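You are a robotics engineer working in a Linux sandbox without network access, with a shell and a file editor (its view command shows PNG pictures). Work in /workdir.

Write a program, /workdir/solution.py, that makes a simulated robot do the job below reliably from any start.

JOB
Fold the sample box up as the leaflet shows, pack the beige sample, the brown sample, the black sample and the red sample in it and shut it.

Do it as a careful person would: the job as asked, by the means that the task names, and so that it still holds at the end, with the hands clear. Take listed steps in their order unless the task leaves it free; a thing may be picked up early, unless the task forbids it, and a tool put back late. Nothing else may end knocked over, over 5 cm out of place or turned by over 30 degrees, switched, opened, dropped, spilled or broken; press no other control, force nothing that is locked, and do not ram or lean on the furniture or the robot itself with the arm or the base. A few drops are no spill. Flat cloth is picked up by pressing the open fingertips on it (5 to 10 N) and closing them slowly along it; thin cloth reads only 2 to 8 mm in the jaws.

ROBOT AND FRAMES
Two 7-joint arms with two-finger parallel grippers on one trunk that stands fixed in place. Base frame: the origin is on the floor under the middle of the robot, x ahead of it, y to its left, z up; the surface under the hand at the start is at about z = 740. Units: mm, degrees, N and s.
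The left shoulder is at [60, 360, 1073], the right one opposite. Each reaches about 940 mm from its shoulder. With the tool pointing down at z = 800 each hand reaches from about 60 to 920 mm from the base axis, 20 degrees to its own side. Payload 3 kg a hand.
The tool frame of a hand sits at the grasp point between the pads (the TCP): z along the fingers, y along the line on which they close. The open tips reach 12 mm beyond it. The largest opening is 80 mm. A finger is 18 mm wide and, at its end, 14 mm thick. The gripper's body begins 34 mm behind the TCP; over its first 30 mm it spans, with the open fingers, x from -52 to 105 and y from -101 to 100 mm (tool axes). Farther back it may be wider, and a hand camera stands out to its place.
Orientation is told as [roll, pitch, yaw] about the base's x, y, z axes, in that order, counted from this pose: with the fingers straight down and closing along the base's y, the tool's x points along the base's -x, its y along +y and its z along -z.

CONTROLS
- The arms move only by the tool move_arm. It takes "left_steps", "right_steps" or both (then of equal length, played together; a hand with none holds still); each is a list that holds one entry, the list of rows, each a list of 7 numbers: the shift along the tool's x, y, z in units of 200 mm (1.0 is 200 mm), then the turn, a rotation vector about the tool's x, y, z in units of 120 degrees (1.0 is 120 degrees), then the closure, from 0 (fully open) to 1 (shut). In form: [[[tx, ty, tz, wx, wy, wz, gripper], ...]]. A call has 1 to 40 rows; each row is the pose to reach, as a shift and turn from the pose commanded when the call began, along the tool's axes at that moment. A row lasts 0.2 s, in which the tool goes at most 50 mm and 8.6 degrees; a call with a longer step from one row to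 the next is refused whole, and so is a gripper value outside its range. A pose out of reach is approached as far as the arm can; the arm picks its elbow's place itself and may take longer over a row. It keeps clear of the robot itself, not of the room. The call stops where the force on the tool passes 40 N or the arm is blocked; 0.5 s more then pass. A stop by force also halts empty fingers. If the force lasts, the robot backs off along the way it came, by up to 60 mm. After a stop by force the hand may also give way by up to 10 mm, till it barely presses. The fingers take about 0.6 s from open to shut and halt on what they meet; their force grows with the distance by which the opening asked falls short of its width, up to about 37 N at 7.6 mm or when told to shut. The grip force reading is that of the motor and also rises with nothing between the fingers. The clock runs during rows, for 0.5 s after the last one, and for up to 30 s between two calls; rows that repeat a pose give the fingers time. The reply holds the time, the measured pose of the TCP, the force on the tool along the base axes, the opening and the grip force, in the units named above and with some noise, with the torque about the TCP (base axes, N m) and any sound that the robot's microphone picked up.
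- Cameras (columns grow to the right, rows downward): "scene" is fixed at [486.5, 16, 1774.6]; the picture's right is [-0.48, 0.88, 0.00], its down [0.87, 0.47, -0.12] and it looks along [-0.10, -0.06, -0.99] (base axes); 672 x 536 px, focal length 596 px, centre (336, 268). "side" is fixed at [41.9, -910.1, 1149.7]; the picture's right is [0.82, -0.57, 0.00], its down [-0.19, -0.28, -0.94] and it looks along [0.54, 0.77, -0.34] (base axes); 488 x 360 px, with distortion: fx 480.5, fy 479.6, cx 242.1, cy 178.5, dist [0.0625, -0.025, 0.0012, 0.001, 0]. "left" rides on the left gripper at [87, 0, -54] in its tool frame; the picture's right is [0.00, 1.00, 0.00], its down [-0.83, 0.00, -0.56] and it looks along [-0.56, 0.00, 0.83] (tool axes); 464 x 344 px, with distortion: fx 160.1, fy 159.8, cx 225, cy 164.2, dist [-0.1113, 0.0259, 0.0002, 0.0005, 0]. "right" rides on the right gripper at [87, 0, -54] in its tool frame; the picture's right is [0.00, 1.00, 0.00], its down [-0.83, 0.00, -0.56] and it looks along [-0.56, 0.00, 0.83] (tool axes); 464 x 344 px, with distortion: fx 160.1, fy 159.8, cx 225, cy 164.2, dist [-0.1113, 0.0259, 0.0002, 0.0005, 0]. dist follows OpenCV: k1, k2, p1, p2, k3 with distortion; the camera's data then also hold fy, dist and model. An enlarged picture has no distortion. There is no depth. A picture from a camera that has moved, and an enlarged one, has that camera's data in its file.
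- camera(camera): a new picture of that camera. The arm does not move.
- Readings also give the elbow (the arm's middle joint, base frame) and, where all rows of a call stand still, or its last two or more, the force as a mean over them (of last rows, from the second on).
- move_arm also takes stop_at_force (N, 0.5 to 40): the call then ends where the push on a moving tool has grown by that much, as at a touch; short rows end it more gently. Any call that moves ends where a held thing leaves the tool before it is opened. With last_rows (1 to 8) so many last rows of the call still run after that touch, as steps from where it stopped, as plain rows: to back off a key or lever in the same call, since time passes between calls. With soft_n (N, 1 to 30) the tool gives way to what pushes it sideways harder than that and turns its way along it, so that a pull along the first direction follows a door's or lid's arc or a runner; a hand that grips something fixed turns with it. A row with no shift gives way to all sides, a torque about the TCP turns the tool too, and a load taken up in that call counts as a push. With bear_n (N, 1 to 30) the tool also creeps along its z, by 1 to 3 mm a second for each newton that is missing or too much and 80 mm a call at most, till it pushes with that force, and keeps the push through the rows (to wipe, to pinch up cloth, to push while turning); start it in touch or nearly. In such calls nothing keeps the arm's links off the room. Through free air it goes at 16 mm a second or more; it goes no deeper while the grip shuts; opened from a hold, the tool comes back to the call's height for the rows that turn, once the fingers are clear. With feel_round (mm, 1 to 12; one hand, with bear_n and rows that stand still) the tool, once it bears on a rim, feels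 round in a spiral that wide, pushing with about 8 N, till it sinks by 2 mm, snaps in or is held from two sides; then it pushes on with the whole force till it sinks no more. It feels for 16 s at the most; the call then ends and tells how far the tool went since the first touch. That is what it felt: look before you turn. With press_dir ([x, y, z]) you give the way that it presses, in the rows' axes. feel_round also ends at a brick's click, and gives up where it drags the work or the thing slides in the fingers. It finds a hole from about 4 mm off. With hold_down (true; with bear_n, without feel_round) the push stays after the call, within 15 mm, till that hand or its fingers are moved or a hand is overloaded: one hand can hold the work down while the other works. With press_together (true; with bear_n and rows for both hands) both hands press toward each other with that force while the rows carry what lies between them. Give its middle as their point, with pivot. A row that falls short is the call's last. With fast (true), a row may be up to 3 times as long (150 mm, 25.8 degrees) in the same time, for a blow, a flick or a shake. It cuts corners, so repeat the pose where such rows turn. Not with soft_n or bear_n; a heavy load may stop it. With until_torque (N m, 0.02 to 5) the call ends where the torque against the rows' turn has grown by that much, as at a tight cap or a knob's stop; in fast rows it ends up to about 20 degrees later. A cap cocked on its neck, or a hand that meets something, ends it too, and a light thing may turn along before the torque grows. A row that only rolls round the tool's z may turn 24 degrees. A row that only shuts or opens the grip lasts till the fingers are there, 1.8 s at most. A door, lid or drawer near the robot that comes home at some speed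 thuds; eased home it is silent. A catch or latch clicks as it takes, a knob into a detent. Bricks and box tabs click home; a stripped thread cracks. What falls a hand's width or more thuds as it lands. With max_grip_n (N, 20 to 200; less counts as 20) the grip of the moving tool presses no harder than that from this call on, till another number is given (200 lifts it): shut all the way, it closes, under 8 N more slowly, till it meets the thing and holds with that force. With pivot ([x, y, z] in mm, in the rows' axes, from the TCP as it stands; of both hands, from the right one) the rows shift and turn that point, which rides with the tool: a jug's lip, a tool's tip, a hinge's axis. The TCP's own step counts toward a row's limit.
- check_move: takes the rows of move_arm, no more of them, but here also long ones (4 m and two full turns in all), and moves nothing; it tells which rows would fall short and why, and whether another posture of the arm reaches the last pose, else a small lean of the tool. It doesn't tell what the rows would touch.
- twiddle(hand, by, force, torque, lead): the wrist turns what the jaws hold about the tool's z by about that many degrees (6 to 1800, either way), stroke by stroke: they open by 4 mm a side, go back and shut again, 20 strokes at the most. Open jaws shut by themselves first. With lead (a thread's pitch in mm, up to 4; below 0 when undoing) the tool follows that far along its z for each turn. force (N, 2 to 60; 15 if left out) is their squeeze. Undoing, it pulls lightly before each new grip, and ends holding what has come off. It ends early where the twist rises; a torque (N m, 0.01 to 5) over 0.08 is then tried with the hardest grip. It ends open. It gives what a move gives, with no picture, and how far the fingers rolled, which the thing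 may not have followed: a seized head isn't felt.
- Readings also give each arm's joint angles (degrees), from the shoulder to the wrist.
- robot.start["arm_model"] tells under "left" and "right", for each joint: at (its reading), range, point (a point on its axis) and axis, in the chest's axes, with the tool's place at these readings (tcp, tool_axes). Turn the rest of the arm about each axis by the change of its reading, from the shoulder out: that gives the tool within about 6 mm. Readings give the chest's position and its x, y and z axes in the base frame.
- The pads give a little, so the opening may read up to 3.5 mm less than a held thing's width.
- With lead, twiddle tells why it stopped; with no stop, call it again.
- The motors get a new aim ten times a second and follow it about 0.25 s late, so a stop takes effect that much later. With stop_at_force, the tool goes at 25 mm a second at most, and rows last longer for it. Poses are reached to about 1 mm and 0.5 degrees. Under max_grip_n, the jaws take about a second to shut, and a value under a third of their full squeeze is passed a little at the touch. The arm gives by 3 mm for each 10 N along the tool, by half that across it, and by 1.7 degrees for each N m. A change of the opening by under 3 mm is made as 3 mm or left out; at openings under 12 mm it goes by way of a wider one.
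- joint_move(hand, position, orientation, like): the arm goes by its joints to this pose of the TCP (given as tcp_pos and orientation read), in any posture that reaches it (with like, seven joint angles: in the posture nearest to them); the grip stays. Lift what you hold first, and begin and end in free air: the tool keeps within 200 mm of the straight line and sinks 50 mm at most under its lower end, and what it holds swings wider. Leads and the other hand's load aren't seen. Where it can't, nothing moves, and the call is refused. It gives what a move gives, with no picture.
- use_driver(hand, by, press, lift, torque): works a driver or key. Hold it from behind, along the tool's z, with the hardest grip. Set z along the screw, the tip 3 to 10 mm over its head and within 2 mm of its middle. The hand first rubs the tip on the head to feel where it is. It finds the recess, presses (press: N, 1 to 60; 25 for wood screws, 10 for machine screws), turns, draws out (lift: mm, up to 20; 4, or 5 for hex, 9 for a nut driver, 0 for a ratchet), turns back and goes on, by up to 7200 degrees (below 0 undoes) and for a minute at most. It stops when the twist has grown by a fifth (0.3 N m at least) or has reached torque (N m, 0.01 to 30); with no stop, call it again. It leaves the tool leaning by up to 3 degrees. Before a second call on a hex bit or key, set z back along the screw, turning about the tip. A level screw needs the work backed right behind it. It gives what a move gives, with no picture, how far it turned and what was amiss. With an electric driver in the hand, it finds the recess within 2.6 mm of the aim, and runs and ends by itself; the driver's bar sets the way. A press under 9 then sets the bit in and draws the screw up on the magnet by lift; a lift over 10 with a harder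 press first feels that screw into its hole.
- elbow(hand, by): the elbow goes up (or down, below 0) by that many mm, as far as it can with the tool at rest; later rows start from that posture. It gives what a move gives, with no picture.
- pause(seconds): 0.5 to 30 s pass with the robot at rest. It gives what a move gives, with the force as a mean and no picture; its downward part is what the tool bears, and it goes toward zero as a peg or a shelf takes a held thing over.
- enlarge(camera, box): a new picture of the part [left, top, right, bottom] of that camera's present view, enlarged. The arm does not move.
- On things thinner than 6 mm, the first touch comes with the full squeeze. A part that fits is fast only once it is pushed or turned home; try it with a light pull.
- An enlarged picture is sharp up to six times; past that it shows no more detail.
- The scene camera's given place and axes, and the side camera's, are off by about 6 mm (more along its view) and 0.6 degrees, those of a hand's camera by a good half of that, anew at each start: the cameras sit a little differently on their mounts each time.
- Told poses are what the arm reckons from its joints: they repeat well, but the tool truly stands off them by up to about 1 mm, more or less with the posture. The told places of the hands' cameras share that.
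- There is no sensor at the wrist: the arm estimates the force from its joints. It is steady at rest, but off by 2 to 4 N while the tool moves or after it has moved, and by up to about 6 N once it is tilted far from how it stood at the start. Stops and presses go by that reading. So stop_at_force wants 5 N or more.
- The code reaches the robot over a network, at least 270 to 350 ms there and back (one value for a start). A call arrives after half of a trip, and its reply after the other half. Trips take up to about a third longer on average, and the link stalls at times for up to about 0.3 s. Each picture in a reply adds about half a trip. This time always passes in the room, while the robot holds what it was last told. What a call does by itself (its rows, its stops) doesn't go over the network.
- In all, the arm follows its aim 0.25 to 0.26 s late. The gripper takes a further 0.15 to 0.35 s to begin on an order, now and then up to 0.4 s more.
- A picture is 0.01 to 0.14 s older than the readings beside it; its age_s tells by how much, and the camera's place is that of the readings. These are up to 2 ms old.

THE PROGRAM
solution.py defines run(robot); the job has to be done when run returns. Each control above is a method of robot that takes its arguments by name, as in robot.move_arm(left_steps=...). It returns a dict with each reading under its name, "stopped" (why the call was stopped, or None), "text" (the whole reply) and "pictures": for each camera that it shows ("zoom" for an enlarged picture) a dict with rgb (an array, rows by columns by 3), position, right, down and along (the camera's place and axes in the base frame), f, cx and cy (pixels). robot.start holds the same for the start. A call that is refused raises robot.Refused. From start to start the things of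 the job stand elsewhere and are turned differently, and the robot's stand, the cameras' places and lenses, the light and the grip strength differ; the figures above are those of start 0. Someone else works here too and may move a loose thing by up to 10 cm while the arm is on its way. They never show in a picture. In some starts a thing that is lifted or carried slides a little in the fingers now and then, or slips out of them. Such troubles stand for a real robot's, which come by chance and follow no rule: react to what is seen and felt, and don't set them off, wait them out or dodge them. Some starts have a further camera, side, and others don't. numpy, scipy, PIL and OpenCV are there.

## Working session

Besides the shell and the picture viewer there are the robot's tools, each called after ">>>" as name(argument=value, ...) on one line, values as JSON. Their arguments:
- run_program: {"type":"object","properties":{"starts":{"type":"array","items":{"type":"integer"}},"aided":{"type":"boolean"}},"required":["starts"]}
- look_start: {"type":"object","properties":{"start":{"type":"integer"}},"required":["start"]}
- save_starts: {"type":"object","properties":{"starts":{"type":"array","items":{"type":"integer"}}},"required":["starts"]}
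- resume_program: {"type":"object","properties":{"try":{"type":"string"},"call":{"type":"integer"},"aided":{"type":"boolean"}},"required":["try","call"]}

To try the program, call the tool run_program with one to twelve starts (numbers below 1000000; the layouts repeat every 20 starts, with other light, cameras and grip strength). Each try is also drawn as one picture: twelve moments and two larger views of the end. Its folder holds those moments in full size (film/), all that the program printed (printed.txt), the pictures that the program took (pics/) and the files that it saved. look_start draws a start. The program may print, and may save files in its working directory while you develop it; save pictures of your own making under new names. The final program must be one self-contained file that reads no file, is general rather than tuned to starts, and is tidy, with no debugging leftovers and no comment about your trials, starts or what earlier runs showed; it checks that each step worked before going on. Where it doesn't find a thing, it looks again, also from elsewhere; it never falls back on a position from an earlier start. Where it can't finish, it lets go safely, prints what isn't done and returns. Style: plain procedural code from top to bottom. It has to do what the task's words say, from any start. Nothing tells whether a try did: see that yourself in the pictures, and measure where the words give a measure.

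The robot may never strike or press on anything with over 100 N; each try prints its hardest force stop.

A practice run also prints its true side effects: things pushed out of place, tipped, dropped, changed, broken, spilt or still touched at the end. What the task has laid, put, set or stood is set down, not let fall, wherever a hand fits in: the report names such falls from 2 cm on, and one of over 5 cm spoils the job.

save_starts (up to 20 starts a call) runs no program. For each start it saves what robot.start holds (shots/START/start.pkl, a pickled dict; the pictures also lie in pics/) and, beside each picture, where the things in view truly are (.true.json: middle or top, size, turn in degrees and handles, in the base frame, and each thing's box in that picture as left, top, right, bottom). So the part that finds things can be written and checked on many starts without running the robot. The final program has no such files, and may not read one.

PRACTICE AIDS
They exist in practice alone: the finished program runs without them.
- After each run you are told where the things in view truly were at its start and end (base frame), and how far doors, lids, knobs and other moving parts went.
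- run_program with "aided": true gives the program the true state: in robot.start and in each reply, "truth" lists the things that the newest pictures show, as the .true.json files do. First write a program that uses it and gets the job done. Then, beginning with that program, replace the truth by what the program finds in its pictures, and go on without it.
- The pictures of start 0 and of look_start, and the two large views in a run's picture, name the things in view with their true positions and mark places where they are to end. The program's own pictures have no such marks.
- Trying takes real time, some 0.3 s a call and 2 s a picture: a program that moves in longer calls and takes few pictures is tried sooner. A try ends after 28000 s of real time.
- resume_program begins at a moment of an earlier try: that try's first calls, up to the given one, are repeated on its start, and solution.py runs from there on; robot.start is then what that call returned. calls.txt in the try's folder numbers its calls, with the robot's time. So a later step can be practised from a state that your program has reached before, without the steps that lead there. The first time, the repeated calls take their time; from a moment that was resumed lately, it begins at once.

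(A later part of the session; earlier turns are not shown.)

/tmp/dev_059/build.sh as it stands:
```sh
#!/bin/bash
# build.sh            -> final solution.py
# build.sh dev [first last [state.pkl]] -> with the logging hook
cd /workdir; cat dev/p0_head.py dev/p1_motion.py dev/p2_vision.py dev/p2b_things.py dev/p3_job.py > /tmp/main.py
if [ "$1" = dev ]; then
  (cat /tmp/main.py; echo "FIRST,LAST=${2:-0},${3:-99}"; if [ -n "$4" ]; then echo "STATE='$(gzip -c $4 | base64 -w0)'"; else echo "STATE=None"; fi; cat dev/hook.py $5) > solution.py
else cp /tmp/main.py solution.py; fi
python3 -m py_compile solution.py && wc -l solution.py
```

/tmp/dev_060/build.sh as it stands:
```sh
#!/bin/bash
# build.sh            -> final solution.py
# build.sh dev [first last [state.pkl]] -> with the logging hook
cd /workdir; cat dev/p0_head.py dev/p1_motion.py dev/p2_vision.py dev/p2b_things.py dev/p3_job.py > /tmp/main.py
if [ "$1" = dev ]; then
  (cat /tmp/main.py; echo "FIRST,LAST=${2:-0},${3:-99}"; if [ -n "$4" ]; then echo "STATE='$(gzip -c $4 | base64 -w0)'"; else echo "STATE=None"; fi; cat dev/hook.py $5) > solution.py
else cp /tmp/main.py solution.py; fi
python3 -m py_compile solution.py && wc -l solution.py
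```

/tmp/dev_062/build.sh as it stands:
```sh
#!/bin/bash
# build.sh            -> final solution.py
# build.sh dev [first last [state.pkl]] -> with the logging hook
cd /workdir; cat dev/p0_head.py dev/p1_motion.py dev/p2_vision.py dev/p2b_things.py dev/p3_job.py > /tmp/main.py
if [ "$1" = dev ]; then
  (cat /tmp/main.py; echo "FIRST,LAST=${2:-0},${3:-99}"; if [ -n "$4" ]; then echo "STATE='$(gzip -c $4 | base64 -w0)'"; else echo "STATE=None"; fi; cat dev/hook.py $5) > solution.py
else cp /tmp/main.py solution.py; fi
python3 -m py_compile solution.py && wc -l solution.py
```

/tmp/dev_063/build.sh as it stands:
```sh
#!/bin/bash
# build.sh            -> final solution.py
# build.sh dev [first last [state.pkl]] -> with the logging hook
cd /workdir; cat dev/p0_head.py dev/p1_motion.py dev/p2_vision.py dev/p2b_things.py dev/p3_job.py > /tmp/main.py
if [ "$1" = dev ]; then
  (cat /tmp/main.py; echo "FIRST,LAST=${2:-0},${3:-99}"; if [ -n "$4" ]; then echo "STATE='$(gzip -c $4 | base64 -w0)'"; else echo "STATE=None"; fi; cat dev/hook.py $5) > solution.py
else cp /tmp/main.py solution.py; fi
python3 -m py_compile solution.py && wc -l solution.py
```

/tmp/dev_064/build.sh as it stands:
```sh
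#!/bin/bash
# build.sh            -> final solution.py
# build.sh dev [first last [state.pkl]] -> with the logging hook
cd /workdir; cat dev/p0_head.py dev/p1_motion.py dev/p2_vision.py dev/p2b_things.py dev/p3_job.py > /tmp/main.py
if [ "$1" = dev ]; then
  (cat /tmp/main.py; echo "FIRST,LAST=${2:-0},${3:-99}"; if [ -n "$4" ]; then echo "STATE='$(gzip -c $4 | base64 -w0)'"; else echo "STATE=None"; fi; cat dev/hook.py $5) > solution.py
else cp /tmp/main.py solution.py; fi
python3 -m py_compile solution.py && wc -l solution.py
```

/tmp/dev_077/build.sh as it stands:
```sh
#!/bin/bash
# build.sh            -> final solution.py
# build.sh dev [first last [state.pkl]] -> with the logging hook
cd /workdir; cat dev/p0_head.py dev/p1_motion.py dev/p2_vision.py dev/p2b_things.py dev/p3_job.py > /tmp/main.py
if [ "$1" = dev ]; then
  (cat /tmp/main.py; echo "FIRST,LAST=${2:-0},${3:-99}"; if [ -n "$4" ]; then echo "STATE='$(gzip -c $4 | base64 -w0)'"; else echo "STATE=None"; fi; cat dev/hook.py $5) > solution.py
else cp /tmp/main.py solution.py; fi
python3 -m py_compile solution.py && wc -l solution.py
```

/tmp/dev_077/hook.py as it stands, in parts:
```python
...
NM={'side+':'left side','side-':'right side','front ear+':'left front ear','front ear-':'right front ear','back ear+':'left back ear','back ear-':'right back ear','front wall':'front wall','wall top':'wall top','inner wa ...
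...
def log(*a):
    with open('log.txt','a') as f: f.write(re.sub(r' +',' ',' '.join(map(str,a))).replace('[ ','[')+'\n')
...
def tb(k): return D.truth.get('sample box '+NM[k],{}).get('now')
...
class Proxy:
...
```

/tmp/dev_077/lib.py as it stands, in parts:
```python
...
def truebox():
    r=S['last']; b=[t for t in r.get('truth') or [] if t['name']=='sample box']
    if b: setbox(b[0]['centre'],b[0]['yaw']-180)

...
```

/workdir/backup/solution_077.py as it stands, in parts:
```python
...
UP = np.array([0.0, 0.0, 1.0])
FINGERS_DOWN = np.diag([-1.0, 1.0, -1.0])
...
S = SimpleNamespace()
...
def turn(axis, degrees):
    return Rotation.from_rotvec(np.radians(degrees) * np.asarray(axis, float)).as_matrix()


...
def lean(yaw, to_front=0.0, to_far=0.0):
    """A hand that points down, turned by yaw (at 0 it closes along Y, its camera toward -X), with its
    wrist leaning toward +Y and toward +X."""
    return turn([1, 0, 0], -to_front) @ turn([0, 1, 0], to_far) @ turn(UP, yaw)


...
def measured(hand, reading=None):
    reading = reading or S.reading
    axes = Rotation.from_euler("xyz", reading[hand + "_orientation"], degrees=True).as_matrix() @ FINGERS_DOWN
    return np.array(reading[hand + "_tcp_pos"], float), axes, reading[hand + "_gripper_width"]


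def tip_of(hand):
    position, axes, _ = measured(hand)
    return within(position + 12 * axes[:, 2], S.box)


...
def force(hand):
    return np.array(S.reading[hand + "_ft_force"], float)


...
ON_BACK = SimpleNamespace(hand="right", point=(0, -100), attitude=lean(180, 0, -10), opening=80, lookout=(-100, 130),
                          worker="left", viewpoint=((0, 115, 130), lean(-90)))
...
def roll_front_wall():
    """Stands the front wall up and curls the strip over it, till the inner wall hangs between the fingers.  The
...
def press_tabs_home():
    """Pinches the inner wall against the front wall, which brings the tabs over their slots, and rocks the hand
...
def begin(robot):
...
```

```bash
cd /workdir && cat dev/hook.py
```

```text
# ======== development hook (not part of the final program)
import pickle,sys,gzip,base64,traceback,re
np.set_printoptions(precision=1,suppress=True,linewidth=250)
D=SimpleNamespace(n=0,truth={},things=[],views=0,last=None,saw=set())
NM={'side+':'left side','side-':'right side','front ear+':'left front ear','front ear-':'right front ear','back ear+':'left back ear','back ear-':'right back ear','front wall':'front wall','wall top':'wall top','inner wall':'inner wall','back wall':'back wall','lid':'lid','flap':'lid flap','wing+':'left lid wing','wing-':'right lid wing'}
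SH={'side+':'sF','side-':'sN','front ear+':'efF','front ear-':'efN','back ear+':'ebF','back ear-':'ebN','front wall':'fw','wall top':'top','inner wall':'in','back wall':'bw','lid':'lid','flap':'flap','wing+':'wF','wing-':'wN'}
def log(*a):
    with open('log.txt','a') as f: f.write(re.sub(r' +',' ',' '.join(map(str,a))).replace('[ ','[')+'\n')
_print=print
def print(*a): _print(*a); log('PRINT',*a)
def tb(k): return D.truth.get('sample box '+NM[k],{}).get('now')
def truebox():
    b=D.truth.get('sample box')
    if b is None: return None
    fr=np.array([*b['centre'][:2],wrap(b['yaw']-180)]); A=[(0,0)]; B=[b['centre'][:2]]
    flat=lambda *ks: all(abs(tb(k) or 0)<1 for k in ks)
    P={'side+':(86.6,0),'side-':(-86.6,0),'front wall':(0,81.6),'back wall':(0,-81.6)}
    up=b['centre'][2]>746
    if up: A,B,P=[],[],{'back wall':(0,-81.6)}
    if flat('back wall') or up: P['lid']=(0,-128.6)
    if flat('back wall','lid') or up: P['flap']=(0,-281.7)
    if flat('front wall') and not up: P['wall top']=(0,128.5)
    for k,p in P.items():
        t=D.truth.get('sample box '+NM[k])
        if t and t['name'] in D.saw: A.append(p); B.append(t['pivot'][:2])
    if up and len(A)<2: return None
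    if not up and (len(A)<4 or 'sample box' not in D.saw): return fr
    A,B=np.array(A,float),np.array(B,float); a,b=A-A.mean(0),B-B.mean(0); th=np.degrees(np.arctan2((a[:,0]*b[:,1]-a[:,1]*b[:,0]).sum(),(a*b).sum()))
    return np.r_[B.mean(0)-turn(UP,th)[:2,:2]@A.mean(0),th]
class Proxy:
    def __init__(s,r): s.r=r; s.start=r.start; s.Refused=r.Refused; s.note(r.start)
    def note(s,r):
        if r.get('truth'):
            D.things=r['truth']; D.saw={t['name'] for t in D.things}
            for t in r['truth']: D.truth[t['name']]=t
    def __getattr__(s,name):
        def call(**kw):
            st=[f for f in traceback.extract_stack()[:-1] if f.name not in('move','play','move_both','feel','settle','set_opening','look','swing','wait','<lambda>','lower','carry','push_through')][-1]
            try: r=getattr(s.r,name)(**kw)
            except s.Refused as e: log('REFUSED',name,st.name,e); raise
            D.n+=1; s.note(r)
            if name=='camera': D.last=r['pictures'][kw['camera']]; return r
            hs=[h for h in HANDS if h+'_steps' in kw or kw.get('hand')==h]
            o=f"[{D.n}] {st.name}:{st.lineno}{'' if name=='move_arm' else ' '+name[:5]} {r.get('clock')}"; Rz=turn(UP,S.box[2])
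            for h in hs:
                p,R,w=measured(h,r); o+=f" {h[0].upper()}{within(p+12*R[:,2],S.box)} F{np.round(np.array(r[h+'_ft_force'])@Rz).astype(int)} w{w}"
                if name=='joint_move': o+=f" q{np.round(r[h+'_joint angles']).astype(int)}"
            for h in HANDS:
                if h not in hs and (h in S.holds or not hs): o+=f" {h[0]}F{np.round(np.array(r[h+'_ft_force'])@Rz).astype(int)}"
            A={k:tb(k) for k in NM if tb(k) is not None}; old=getattr(D,'A',{})
            o+=' | '+' '.join(f'{SH[k]}={v:.0f}' for k,v in A.items() if abs(v-old.get(k,0))>1.5); D.A={k:v if abs(v-old.get(k,0))>1.5 else old.get(k,0) for k,v in A.items()}
            t=truebox()
            if 'sample box' in D.saw and D.truth['sample box']['centre'][2]>743: o+=' tilt=%.0f'%np.degrees(np.arcsin(min(1,(D.truth['sample box']['centre'][2]-741.3)/81.6)))
            if t is not None and 'sample box' in D.saw and np.abs(t-S.box).max()>1.5: o+=f' box{t-S.box}'
            extra=[l for l in r['text'].split('\n') if not l.startswith(('clock','left_','right_','chest','left joints','right joints','stops so far')) and l!=r['stopped'] and 'its own' not in l]
            sp=re.sub(r'stopped in row |the force on the tool |; the comm.*|\(the read.*?\)','',r['stopped'] or '').replace('changed by as much as was asked','touch')
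            log(o,('| '+sp) if sp else '',*extra)
            with open('joints.txt','a') as f: f.write(' '.join(map(str,[D.n]+[v for h in HANDS for k in ('_tcp_pos','_orientation','_joint angles','_elbow') for v in r[h+k]]))+'\n')
            return r
        return call
_look,_locate,_see,_fit=look,locate,see_samples,fit_box
def look(hand):
    v=_look(hand)
    with open('views.pkl','ab') as f: pickle.dump(dict(n=D.n,hand=hand,picture=D.last,reading={k:x for k,x in S.reading.items() if k not in('pictures','truth','text')},box=S.box.copy(),bends=dict(S.bends),springy=set(S.springy),error=dict(S.camera_error),tint=getattr(S,'tint',None),things=D.things,true=truebox(),true_bends={k:tb(k) for k in NM},by=traceback.extract_stack()[-3].name),f)
    return v
def fit_box(*a,**k):
    f=_fit(*a,**k); D.fits.append(f); return f
D.fits=[]
def locate(hand):
    D.fits=[]
    try: return _locate(hand)
    finally:
        t=truebox(); log(f'[{D.n}] LOC {hand[0]} {S.box} err',None if t is None else S.box-t,*[f'hits {f.hits} {f.share:.2f}' for f in D.fits])
_sr,_so,_cs=see_how_it_rests,still_out,card_seen
def see_how_it_rests():
    try: _sr()
    finally: t=truebox(); log('BEND floor %.1f bw %.1f'%(S.bends['floor'],S.bends['back wall']),'true',tb('back wall'),'z',D.truth['sample box']['centre'][2],S.box,None if t is None else S.box-t)
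def card_seen(v,P):
    px=project(v,P); t=pick(v.valid-cv2.dilate(silhouette(v,S.box,S.bends),np.ones((7,7))),px)>0.99; t&=room(S.to_edge,on_table(v.position,P))>0
    log('CARD',t.sum(),'%.2f'%pick(cardness(v),px)[t].mean() if t.any() else '-'); return _cs(v,P)
def still_out(v,n,*a):
    r=_so(v,n,*a)
    if r: log(f'OUT {n} true {tb(n)}')
    return r
def see_samples(*a):
    r=_see(*a); T=[t for t in D.things if t['name']=='sample']; o=[]
    for c in sorted(r):
        f=S.samples[c]; t=min(T,key=lambda t:np.linalg.norm(t['centre'][:2]-f[:2])) if T else None
        o.append(f'{c}{np.round(f).astype(int)}'+(f" e{np.r_[f[:2]-t['centre'][:2],wrap(f[2]-t['yaw'],-90,180)]}" if t and np.linalg.norm(t['centre'][:2]-f[:2])<40 else ''))
    log(f'[{D.n}] SEE',*o); return r
def staged(i,step):
    def go():
        log(f'==== stage {i} call {D.n}'); pickle.dump({k:v for k,v in vars(S).items() if k not in('robot','reading')},open(f'state{i}.pkl','wb'))
        if FIRST<=i<=LAST: step()
        if i==0 and FIRST==0: log('work',S.work,'cam',*[np.array2string(S.camera_error[h],precision=2) for h in HANDS])
        if i==LAST: raise StopIteration
    return go
STEPS=[(n,staged(i,s)) for i,(n,s) in enumerate(STEPS)]
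_begin,_run=begin,run
def begin(robot):
    _begin(robot)
    if STATE: vars(S).update(pickle.loads(gzip.decompress(base64.b64decode(STATE))))
    for h,sp in S.holds.items(): S.holds[h]=[o for o in (ON_FRONT,ON_BACK,ON_LID,ON_LID_END) if o.point[1]==(sp.y if hasattr(sp,'y') else sp.point[1])][0]
def run(robot):
    try: _run(Proxy(robot))
    except StopIteration: pickle.dump({k:v for k,v in vars(S).items() if k not in('robot','reading')},open(f'state{LAST+1}.pkl','wb')); log(f'==== stage {LAST+1} call {D.n}')
    except Exception: log(traceback.format_exc()); raise
```

```bash
cd /workdir
cat > /tmp/e219.py <<'E'
def run(robot):
    r=Proxy(robot); begin(r)
    p,R,w=measured('left'); A=lean(0,0,6)@FINGERS_DOWN; Z=R@A.T; yaw=np.degrees(np.arctan2(Z[1,0],Z[0,0]))
    tip=p+12*R[:,2]; o=tip-turn(UP,yaw)@[45,170,130]
    S.box=np.array([o[0],o[1],yaw]); S.aim['left']=(*S.aim['left'][:2],80); S.holds['right']=ON_BACK
    log('box',S.box,'true',truebox(),{k:tb(k) for k in NM}, 'right', tip_of('right'), force('right'))
    try:
        roll_front_wall(); press_tabs_home()
    except Hitch as h: log('HITCH',h)
    log({k:tb(k) for k in NM})
E
dev/build.sh dev 0 99 "" /tmp/e219.py
```

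```text
1608 solution.py
```

>>> resume_program(try="077_start219", call=200, aided=true)

```text
start 219: the program ran to its end; ended at 427 s after 14 calls; force stops 0; side effects: sample box is still touched; sample box front is still touched; sample box inner is still touched; sample box lid is still touched; picture: runs/078_start219/film.png
truly, at the start (base frame, mm): sample box middle [660.0, -255.0, 741.0], turned 173.0 degrees; sample middle [799.0, 25.0, 749.0], turned 10.0 degrees; sample box inside top [660.0, -257.0, 743.0], turned 173.0 degrees; sample middle [615.0, 87.0, 749.0], turned -107.0 degrees; sample middle [644.0, 246.0, 749.0], turned -47.0 degrees; sample middle [765.0, 253.0, 749.0], turned -84.0 degrees; sample box right side middle [551.0, -242.0, 741.0], turned to 0.0 degrees (shut 90.0, open 0.0); sample box right front ear middle [563.0, -135.0, 741.0], turned to -0.0 degrees (shut 90.0, open 0.0); sample box right back ear middle [539.0, -346.0, 741.0], turned to 0.0 degrees (shut 90.0, open 0.0); sample box front wall middle [672.0, -150.0, 741.0], turned to -0.0 degrees (shut 90.0, open 0.0); sample box wall top middle [675.0, -124.0, 741.0], turned to -0.0 degrees (shut 90.0, open 0.0); sample box inner wall middle [678.0, -97.0, 741.0], turned to 0.0 degrees (shut 90.0, open 0.0); sample box back wall middle [648.0, -359.0, 741.0], turned to -0.0 degrees (shut 90.0, open 0.0); sample box right lid wing middle [536.0, -450.0, 741.0], turned to 0.0 degrees (shut 90.0, open 0.0); sample box left side middle [769.0, -268.0, 741.0], turned to 0.0 degrees (shut 90.0, open 0.0); sample box left front ear middle [782.0, -161.0, 741.0], turned to -0.0 degrees (shut 90.0, open 0.0)
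truly, at the end (base frame, mm): sample box middle [646.0, -25.0, 741.0], turned 180.0 degrees; sample middle [710.0, 350.0, 749.0], turned 10.0 degrees; sample box inside top [646.0, -27.0, 743.0], turned 180.0 degrees; sample middle [579.0, 350.0, 749.0], turned -107.0 degrees; sample middle [642.0, 279.0, 749.0], turned -47.0 degrees; sample middle [771.0, 279.0, 749.0], turned -85.0 degrees; sample box back wall middle [646.0, -130.0, 741.0], turned to 0.1 degrees (shut 90.0, open 0.0); sample box left front ear middle [732.0, 25.0, 767.0], turned to 160.6 degrees (shut 90.0, open 0.0); sample box inner wall middle [647.0, 50.0, 764.0], turned to 10.5 degrees (shut 90.0, open 0.0); sample box front wall middle [647.0, 63.0, 764.0], turned to 74.4 degrees (shut 90.0, open 0.0); sample box wall top middle [647.0, 66.0, 784.0], turned to 148.2 degrees (shut 90.0, open 0.0); sample box right back ear middle [576.0, -105.0, 773.0], turned to 86.1 degrees (shut 90.0, open 0.0); sample box left back ear middle [716.0, -106.0, 773.0], turned to 84.6 degrees (shut 90.0, open 0.0); sample box left side middle [741.0, -26.0, 764.0], turned to 69.2 degrees (shut 90.0, open 0.0); sample box lid middle [645.0, -230.0, 741.0], turned to -0.0 degrees (shut 90.0, open 0.0); sample box right side middle [552.0, -24.0, 764.0], turned to 69.6 degrees (shut 90.0, open 0.0)
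truly, parts that move: sample box right side turns from 90 (shut) to 0 (open) degrees: 0 at the start, 0 to 147.2 on the way, 69.6 at the end; sample box right front ear turns from 90 (shut) to 0 (open) degrees: -0 at the start, -30.1 to 155.1 on the way, 108.5 at the end; sample box right back ear turns from 90 (shut) to 0 (open) degrees: 0 at the start, -30 to 159.6 on the way, 86.1 at the end; sample box front wall turns from 90 (shut) to 0 (open) degrees: -0 at the start, -0 to 106.9 on the way, 74.4 at the end; sample box wall top turns from 90 (shut) to 0 (open) degrees: -0 at the start, -0.5 to 148.2 on the way, 148.2 at the end; sample box inner wall turns from 90 (shut) to 0 (open) degrees: 0 at the start, 0 to 16.9 on the way, 10.5 at the end; sample box back wall turns from 90 (shut) to 0 (open) degrees: -0 at the start, -0 to 0.1 on the way, 0.1 at the end; sample box right lid wing turns from 90 (shut) to 0 (open) degrees: 0 at the start, 0 to 1 on the way, 0.9 at the end
```

```bash
cd /workdir && cat runs/078_start219/log.txt; echo; for f in runs/076_start179 runs/076_start130; do grep -n "straighten\|raise_front\|roll_front\|press_tabs\|lock_front\|==== stage" $f/log.txt | sed -n 4,40p | cut -c1-200; echo; done
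```

```text
box [645.2 -24.8 -0.4] true [646.6 -27.6 -0.6] {'side+': 84.6, 'side-': 85.7, 'front ear+': 83.9, 'front ear-': None, 'back ear+': 84.6, 'back ear-': 86.1, 'front wall': None, 'wall top': 17.5, 'inner wall': 4.9, 'back wall': 0.0, 'lid': 0.0, 'flap': None, 'wing+': None, 'wing-': 0.9} right [-2. -104.3 3.9] [-0.6 -2.2 27.3]
[1] roll_front_wall:1139 398.1 L[59. 163. 44.9] F[0 1 -1] w69.0 rF[-1 -2 27] | sF=85 sN=86 efF=84 ebF=85 ebN=86 fw=52 top=20 in=6 
[2] roll_front_wall:1140 401.3 L[58.8 106.3 40.2] F[-4 5 8] w68.6 rF[0 -2 26] | efF=107 efN=108 fw=92 top=48 in=12 
[3] <genexpr>:214 403.3 L[61.1 105. 38. ] F[-1 4 13] w69.6 rF[0 -2 26] | top=60 in=8 
[4] <genexpr>:214 405.7 L[60.7 95. 35.4] F[3 6 8] w70.3 rF[0 -2 27] | sF=72 sN=72 efF=150 fw=104 in=5 
[5] <genexpr>:214 408.1 L[60. 80.7 35.6] F[3 2 6] w71.0 rF[-1 -3 27] | sF=67 sN=67 efF=154 fw=107 in=8 
[6] <genexpr>:214 409.7 L[59.6 68.1 40.6] F[2 0 4] w44.2 rF[0 -2 27] | sF=69 sN=69 efF=157 fw=105 top=65 in=10 
[7] <genexpr>:214 411.1 L[58.8 63.8 37.7] F[2 0 4] w44.2 rF[0 -2 27] | sN=67 efF=165 top=80 
[8] <genexpr>:214 412.7 L[58.5 63. 26.2] F[2 -2 3] w44.2 rF[-1 -2 28] | efF=171 top=106 
[9] <genexpr>:214 414.5 L[51.7 66.8 16.3] F[0 -2 1] w34.3 rF[0 -2 27] | efF=166 fw=88 top=129 
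[10] <genexpr>:214 416.1 L[52.3 69. 10.6] F[1 -2 2] w28.7 rF[-1 -2 27] | sN=70 top=138 
[11] press_tabs_home:1155 419.1 L[51.5 72.3 11.1] F[1 -8 1] w26.4 rF[0 -1 27] | efF=165 fw=83 top=141 in=12 
[12] press_tabs_home:1157 420.8 L[51.5 72.6 11.1] F[0 -7 1] w26.4 rF[0 -1 27] | 
[13] press_tabs_home:1159 424.4 L[51.7 77. 12.6] F[-3 -5 3] w20.8 rF[0 -1 29] | efF=161 fw=74 top=148 
[14] press_tabs_home:1160 426.4 L[52. 78.5 13.4] F[-8 2 10] w24.1 rF[0 0 28] | 
HITCH the front wall is 24 mm thick between the fingers
{'side+': 69.2, 'side-': 69.6, 'front ear+': 160.6, 'front ear-': 108.5, 'back ear+': 84.6, 'back ear-': 86.1, 'front wall': 74.4, 'wall top': 148.2, 'inner wall': 10.5, 'back wall': 0.1, 'lid': -0.0, 'flap': None, 'wing+': None, 'wing-': 0.9}

196:==== stage 3 call 195
198:[197] straighten_sides:1092 392.6 L[-93.8 51.2 32.7] F[-1 0 2] w35.8 rF[-3 0 29] | 
199:[198] straighten_sides:1093 394.9 L[-69.9 51.9 32.9] F[-1 1 2] w35.8 rF[-2 0 28] | sN=91 
200:[199] straighten_sides:1094 396.8 L[-84. 51.3 90.1] F[0 2 2] w35.8 rF[-2 0 27] | 
201:[200] straighten_sides:1092 398.8 L[93.9 52.5 33.3] F[-1 2 2] w35.8 rF[-2 0 28] | 
202:[201] straighten_sides:1093 400.9 L[70.5 52.7 32.5] F[-1 2 2] w35.8 rF[-2 0 28] | sF=90 
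203:[202] straighten_sides:1094 402.7 L[84.4 52.5 90. ] F[0 1 2] w35.8 rF[-2 0 27] | sF=86 
204:[203] lock_front_wall:1177 joint 405.7 L[45.1 169.4 129.8] F[0 1 3] w35.8 q[-25 56 57 90 -46 68 42] rF[-2 -1 27] | 
205:[204] lock_front_wall:1177 407.4 L[44.9 170.2 129.6] F[0 1 3] w0.0 rF[-2 0 28] | 
210:[208] raise_front_wall:1119 417.5 L[45.8 168.2 52.5] F[1 7 3] w0.0 rF[-2 -1 28] | fw=5 top=41 in=15 
211:[209] raise_front_wall:1122 420.4 L[45.3 154.8 20.6] F[0 2 2] w80.0 rF[-2 -1 28] | fw=0 top=17 in=1 
212:[210] raise_front_wall:1123 428.2 L[58.2 45.1 86.7] F[1 6 6] w80.0 rF[-2 -1 28] | sF=83 sN=88 efF=86 fw=71 top=40 in=10 box[1.7 -0.5 -0.5] 
213:[211] raise_front_wall:1125 431.2 L[58.2 119.2 145.1] F[0 1 2] w80.0 rF[-2 -1 27] | efF=83 top=20 in=3 box[1.6 -0.4 -0.5] 
214:[212] raise_front_wall:1126 433.0 L[45.1 169.7 129.7] F[1 0 3] w80.0 rF[-2 -1 28] | box[1.6 -0.4 -0.5] 
216:[214] roll_front_wall:1139 436.6 L[57.5 163.6 45.2] F[-2 2 2] w68.8 rF[-2 -1 28] | fw=49 top=24 box[1.7 -0.5 -0.5] 
217:[215] roll_front_wall:1140 439.9 L[58.3 104.1 42. ] F[-2 3 15] w69.8 rF[-1 0 27] | efF=96 efN=90 fw=91 top=50 in=12 box[1.7 -0.4 -0.5] 
226:[224] press_tabs_home:1155 458.3 L[51.7 77.2 12.5] F[-2 0 9] w9.0 rF[-1 -1 27] | top=73 in=107 box[1.7 -0.4 -0.5] 
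227:[225] press_tabs_home:1157 459.9 L[51.8 77.2 12.5] F[-2 0 8] w9.0 rF[-1 -1 27] | box[1.7 -0.4 -0.5] 
228:[226] press_tabs_home:1164 461.4 L[51.8 78.3 12.5] F[-8 2 16] w9.0 rF[-1 -1 29] | box[1.7 0.6 -0.5] 
229:[227] press_tabs_home:1165 464.1 L[51.1 78.4 12.5] F[-2 -1 2] w9.6 rF[-2 -1 29] | top=77 in=104 box[1.7 0.6 -0.5] 
230:[228] press_tabs_home:1166 466.6 L[53.9 78.3 5.7] F[-5 5 18] w9.6 rF[-1 -1 29] | top=82 in=98 box[1.7 0.6 -0.5] heard: click, click
231:[229] lock_front_wall:1186 468.6 L[53.9 78.1 5.7] F[-1 3 8] w33.9 rF[-2 -1 29] | in=96 box[1.7 0.6 -0.5] 
232:[230] lock_front_wall:1187 469.9 L[52.2 77.9 71.8] F[1 3 2] w33.9 rF[-2 0 27] | box[1.7 0.6 -0.5] 
233:==== stage 4 call 230
257:==== stage 5 call 253
401:==== stage 6 call 391
468:==== stage 7 call 457

180:==== stage 3 call 179
182:[181] straighten_sides:1092 377.7 L[-94.8 51.8 32.8] F[-1 1 0] w36.0 rF[0 -1 29] | 
183:[182] straighten_sides:1093 379.8 L[-70.5 52.3 32.9] F[0 0 1] w36.0 rF[0 -1 29] | sN=90 
184:[183] straighten_sides:1094 381.7 L[-84.3 51.7 89.7] F[0 0 1] w36.0 rF[0 -2 29] | 
185:[184] straighten_sides:1092 383.9 L[93.7 51.8 32.5] F[1 1 0] w36.0 rF[1 0 28] | 
186:[185] straighten_sides:1093 386.3 L[69.9 52.2 33.3] F[2 0 3] w36.0 rF[0 -1 29] | sF=91 
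187:[186] straighten_sides:1094 388.2 L[82.6 51.7 89.8] F[1 1 1] w36.0 rF[0 -1 28] | 
188:[187] lock_front_wall:1177 joint 391.2 L[44.8 169.8 130.4] F[1 1 1] w36.0 q[-51 45 77 132 -52 57 59] rF[0 -1 29] | 
189:[188] lock_front_wall:1177 392.8 L[44.4 170.1 130. ] F[1 1 1] w0.0 rF[0 -1 29] | 
196:[194] raise_front_wall:1119 402.1 L[46.3 198. 3.2] F[0 2 0] w6.3 rF[0 -2 3] | box[0.7 -3.4 -0.2] | 4 (left hand): passed its limit at 40 N 
209:[206] lock_front_wall:1177 joint 425.8 L[44.7 170.6 130.1] F[1 -1 1] w0.0 q[-50 45 77 131 -52 57 59] rF[1 -3 27] | box[0.6 2.3 -0.1] 
216:[212] raise_front_wall:1119 438.3 L[47.1 167.8 52.3] F[4 5 2] w0.0 rF[0 -5 28] | fw=3 top=16 in=49 box[0.8 1.5 -0.1] 
217:[213] raise_front_wall:1122 441.2 L[45.6 154.8 20.7] F[1 0 0] w79.8 rF[0 -4 28] | fw=0 top=1 in=22 box[0.8 1.5 -0.1] 
218:[214] raise_front_wall:1123 449.1 L[58.8 44.4 87.8] F[1 2 4] w80.1 rF[0 -5 28] | sF=88 efF=88 fw=74 top=14 in=44 box[0.8 1.5 -0.1] 
219:[215] raise_front_wall:1125 452.4 L[58.6 119.8 145.4] F[1 0 0] w80.1 rF[0 -5 28] | efF=85 top=4 in=24 box[0.8 1.5 -0.1] 
220:[216] raise_front_wall:1126 455.1 L[46.6 169.8 129.8] F[0 0 -2] w80.1 rF[0 -4 28] | box[0.8 1.5 -0.1] 
222:[218] roll_front_wall:1139 458.8 L[57.7 163.2 45.4] F[2 0 1] w68.9 rF[0 -4 27] | fw=52 in=26 box[0.8 1.5 -0.1] 
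223:[219] roll_front_wall:1140 462.1 L[58. 106.4 42.3] F[-4 9 13] w68.6 rF[0 -4 27] | efF=110 efN=109 fw=91 top=55 in=31 box[0.9 1.6 -0.2] 
232:[228] press_tabs_home:1155 480.9 L[51.7 78.8 11.5] F[0 4 7] w9.1 rF[-1 -5 28] | top=71 in=110 
233:[229] press_tabs_home:1157 482.7 L[51.8 78.8 11.5] F[0 4 7] w9.1 rF[-1 -5 28] | 
234:[230] press_tabs_home:1164 484.2 L[51.7 78.3 11.5] F[-3 7 18] w9.1 rF[0 -5 27] | 
235:[231] press_tabs_home:1165 486.1 L[52.2 75.6 9. ] F[-1 1 12] w14.7 rF[0 -4 28] | in=101 
236:[232] press_tabs_home:1166 488.7 L[52.9 76. 9.2] F[-1 3 6] w12.9 rF[1 -1 6] | in=105 box[2.6 -0.1 -0.1] | 9 (left hand): passed its limit at 41 N 
238:[234] press_tabs_home:1168 492.4 L[52.9 76.8 9.2] F[-1 0 14] w16.4 rF[0 -6 29] | box[2.6 -0.1 -0.1] 
239:[235] press_tabs_home:1155 495.3 L[52.4 77.7 9.2] F[2 4 3] w9.1 rF[0 -6 29] | in=109 box[2.6 -0.1 -0.1] 
240:[236] press_tabs_home:1157 497.0 L[52.4 77.7 9.2] F[2 4 2] w9.1 rF[0 -6 29] | box[2.6 -0.1 -0.1] 
241:[237] press_tabs_home:1164 498.6 L[52.4 78.3 9.1] F[-1 7 13] w9.1 rF[0 -6 29] | box[2.6 0.5 -0.1] 
242:[238] press_tabs_home:1165 501.0 L[52.5 77.9 7.9] F[1 4 11] w10.5 rF[0 -6 29] | top=84 in=95 box[2.6 0.5 -0.1] heard: click, click
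243:[239] press_tabs_home:1166 503.7 L[53.2 77.6 6.9] F[-4 5 30] w10.8 rF[1 -5 29] | top=90 in=89 box[2.6 0.5 -0.1] 
244:[240] lock_front_wall:1186 505.8 L[53. 76.7 6.9] F[1 1 18] w35.0 rF[1 -5 29] | box[2.6 0.5 -0.1] 
245:[241] lock_front_wall:1187 507.1 L[52.3 77.9 73.6] F[0 0 0] w35.0 rF[0 -5 27] | box[2.6 0.5 -0.1] 
246:==== stage 4 call 241
269:==== stage 5 call 263
414:==== stage 6 call 402
478:==== stage 7 call 465
```

```bash
cd /workdir && cat dev/lockstat.py; ls runs/077_start219/pics | tr '\n' ' '
```

```text
import sys,re,glob
for d in sorted(glob.glob(f'/workdir/runs/{sys.argv[1]}*')):
    A={}; out=[]
    for l in open(d+'/log.txt'):
        for k,v in re.findall(r'(\w+)=(-?\d+)',l): A[k]=int(v)
        if 'roll_front_wall' in l or 'press_tabs_home' in l:
            w=re.search(r' w([\d.]+)',l).group(1); s=f"{A.get('top')}/{A.get('in')}"+(f"w{float(w):.0f}" if 'press' in l else '')+('!' if 'limit' in l else '')+('c' if 'click' in l else '')
            if not out: out.append(f"sides {A.get('sF')},{A.get('sN')}")
            if s!=out[-1]: out.append(s)
        if 'PRINT lock' in l: out.append('FAIL\n    ')
    print(d.split('_')[-1],*out)
000_left.json 000_left.png 000_right.json 000_right.png 000_scene.json 000_scene.png 000_side.json 000_side.png 002_left.json 002_left.png 003_right.json 003_right.png 005_left.json 005_left.png 006_right.json 006_right.png 012_left.json 012_left.png 013_right.json 013_right.png 015_left.json 015_left.png 016_right.json 016_right.png 022_left.json 022_left.png 023_right.json 023_right.png 025_left.json 025_left.png 026_right.json 026_right.png 036_left.json 036_left.png 039_left.json 039_left.png 053_left.json 053_left.png 055_left.json 055_left.png 070_left.json 070_left.png 073_left.json 073_left.png 089_left.json 089_left.png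 091_left.json 091_left.png 108_right.json 108_right.png 115_right.json 115_right.png 120_right.json 120_right.png 126_left.json 126_left.png 133_right.json 133_right.png 148_right.json 148_right.png 149_right.json 149_right.png 164_right.json 164_right.png 165_right.json 165_right.png 175_right.json 175_right.png 176_right.json 176_right.png 186_right.json 186_right.png 193_right.json 193_right.png 199_left.json 199_left.png 208_left.json 208_left.png 209_left.json 209_left.png 219_left.json 219_left.png 220_left.json 220_left.png 230_left.json 230_left.png 239_left.json 239_left.png 262_right.json 262_right.png 286_right.json 286_right.png 312_right.json 312_right.png 337_right.json 337_right.png 
```

```bash
cd /workdir && sed -n 60,150p runs/077_start200/calls.txt | tr '\n' ';'; echo; ls dev; cat dev/swings.py; grep -l "other arm" runs/*/printed.txt runs/*/log.txt 2>/dev/null
```

```text
60 107.3 s move_arm;61 107.7 s camera;62 110.3 s move_arm;63 110.7 s camera;64 113.2 s move_arm;65 115.4 s move_arm;66 117.2 s move_arm;67 121.2 s move_arm;68 123.6 s move_arm;69 125.1 s move_arm;70 126.3 s move_arm;71 127.8 s move_arm;72 129.1 s move_arm;73 131.7 s move_arm;74 133.3 s joint_move;75 136.9 s joint_move;76 138.8 s move_arm;77 139.3 s camera;78 141.2 s move_arm;79 142.7 s move_arm;80 145.3 s move_arm;81 147.0 s move_arm;82 147.4 s camera;83 149.5 s move_arm;84 150.9 s move_arm;85 154.4 s move_arm;86 156.2 s move_arm;87 156.6 s camera;88 158.6 s move_arm;89 160.0 s move_arm;90 161.9 s move_arm;91 163.7 s move_arm;92 164.1 s camera;93 166.0 s move_arm;94 167.5 s move_arm;95 169.1 s move_arm;96 170.8 s move_arm;97 171.2 s camera;98 173.5 s move_arm;99 176.0 s move_arm;100 178.2 s joint_move;101 180.1 s move_arm;102 180.5 s camera;103 182.8 s move_arm;104 184.6 s move_arm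;105 186.4 s move_arm;106 188.1 s move_arm;107 190.2 s joint_move;108 190.7 s camera;109 193.3 s joint_move;110 195.4 s move_arm;111 198.1 s move_arm;112 202.0 s move_arm;113 204.4 s move_arm;114 206.6 s move_arm;115 208.8 s move_arm;116 212.2 s move_arm;117 221.2 s pause;118 224.3 s move_arm;119 227.3 s joint_move;120 227.7 s camera;121 228.3 s camera;122 234.1 s joint_move;123 236.2 s move_arm;124 239.3 s move_arm;125 243.3 s move_arm;126 245.6 s move_arm;127 247.9 s move_arm;128 250.0 s move_arm;129 253.6 s move_arm;130 262.4 s pause;131 265.6 s move_arm;132 268.9 s joint_move;133 270.4 s move_arm;134 273.2 s move_arm;135 274.6 s move_arm;136 277.1 s move_arm;137 279.5 s joint_move;138 279.9 s camera;139 282.3 s move_arm;140 284.3 s move_arm;141 285.9 s move_arm;142 287.6 s move_arm;143 291.2 s joint_move;144 291.7 s camera;145 297.2 s joint_move;146 299.4 s move_arm;147 301.4 s move_arm;148 303.0 s move_arm;149 304.6 s move_arm;150 308.5 s move_arm;
build.sh
chk.py
dry.py
e1.py
e2.py
e3.py
e4_shut.py
e5.py
e6.py
e7.py
hook.py
kin.py
lib.py
lockstat.py
mk.sh
model.py
off.py
ov.py
p0_head.py
p1_motion.py
p2_vision.py
p2b_things.py
p3_job.py
paths.py
pol.py
probe_base.py
res.sh
smoke.py
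st1.py
sum.sh
swings.py
tops.py
view.py
# clearance of joint moves to the leaflet, the table and the box, from the logged joints
import sys,re,glob,json,pickle; sys.path.insert(0,'/workdir/dev')
import model
exec(open('/workdir/dev/off.py').read())
from multiprocessing import Pool
def one(d):
    s=int(d.split('start')[-1]); L=[]
    with open(d+'/views.pkl','rb') as f:
        while not L: L=[t for t in pickle.load(f)['things'] if t['name']=='leaflet']
    L=L[0]; u,v=np.meshgrid(np.linspace(-210,210,43),np.linspace(0,1,32)); leaf=place(np.c_[-96+165*v.ravel(),u.ravel(),265*v.ravel()],(*L['centre'][:2],L['yaw']+90))
    from scipy.spatial import cKDTree; K=cKDTree(leaf)
    J={int(l.split()[0]):np.array(l.split()[1:],float) for l in open(d+'/joints.txt')}; ns=sorted(J); out=[]; A={}; box=None
    for l in open(d+'/log.txt'):
        m=re.match(r'\[(\d+)\] LOC . \[([-\d. ]+)\]',l)
        if m: box=np.array(m.group(2).split(),float)
        m=re.match(r'\[(\d+)\] (\w+:\d+) (joint )?[\d.]+ ([LR])',l)
        if m and int(m.group(1))>1:
            n=int(m.group(1)); a,b=J[ns[ns.index(n)-1]],J[n]; h='left' if m.group(4)=='L' else 'right'; o=6 if h=='left' else 22
            dl=db=dt=1e9
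            if box is not None:
                B={'side+':A.get('sF',0),'side-':A.get('sN',0),'front wall':A.get('fw',0),'wall top':A.get('top',0),'inner wall':A.get('in',0),'back wall':A.get('bw',0),'lid':A.get('lid',0),'flap':A.get('flap',0),'wing+':A.get('wF',0),'wing-':A.get('wN',0),'front ear+':A.get('efF',0),'front ear-':A.get('efN',0),'back ear+':A.get('ebF',0),'back ear-':A.get('ebN',0)}
                fr=panel_frames(box,B); KB=cKDTree(np.vstack([RIMS[k][0]@fr[k][0].T+fr[k][1] for k in PANELS]))
            for t in (np.linspace(0,1,13) if m.group(3) else [1]):
                q=a[o:o+7]+(b[o:o+7]-a[o:o+7])*t; p,R=model.fk(h,q); P=model.handpts(40)@R.T+p; Sp=model.spheres(h,q)
                dl=min(dl,K.query(P)[0].min(),(K.query(Sp[:,:3])[0]-Sp[:,3]).min())
                if m.group(3):
                    dt=min(dt,P[:,2].min()-740)
                    if box is not None: db=min(db,KB.query(P)[0].min())
            out.append((m.group(2)+(' J' if m.group(3) else ''),s,dl,db,dt))
        for k,v in re.findall(r'(\w+)=(-?\d+)',l): A[k]=int(v)
    return out
R=sum(Pool(8).map(one,sorted(glob.glob(f'/workdir/runs/{sys.argv[1]}*'))),[])
for k in dict.fromkeys(r[0] for r in R):
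    X=[r for r in R if r[0]==k]; o=[]
    for i,n,lim in ((2,'leaflet',25),(3,'box',35),(4,'table',50)):
        w=min(X,key=lambda r:r[i])
        if w[i]<lim: o.append(f'{n} {w[i]:.0f} (start {w[1]}; {len({r[1] for r in X if r[i]<lim})} starts)')
    if o: print(k,*o)
runs/047_start0/printed.txt
runs/077_start200/printed.txt
runs/018_start18/log.txt
runs/047_start0/log.txt
runs/053_start5/log.txt
runs/062_start59/log.txt
runs/069_start125/log.txt
runs/069_start145/log.txt
runs/069_start165/log.txt
runs/071_start19/log.txt
runs/072_start19/log.txt
```

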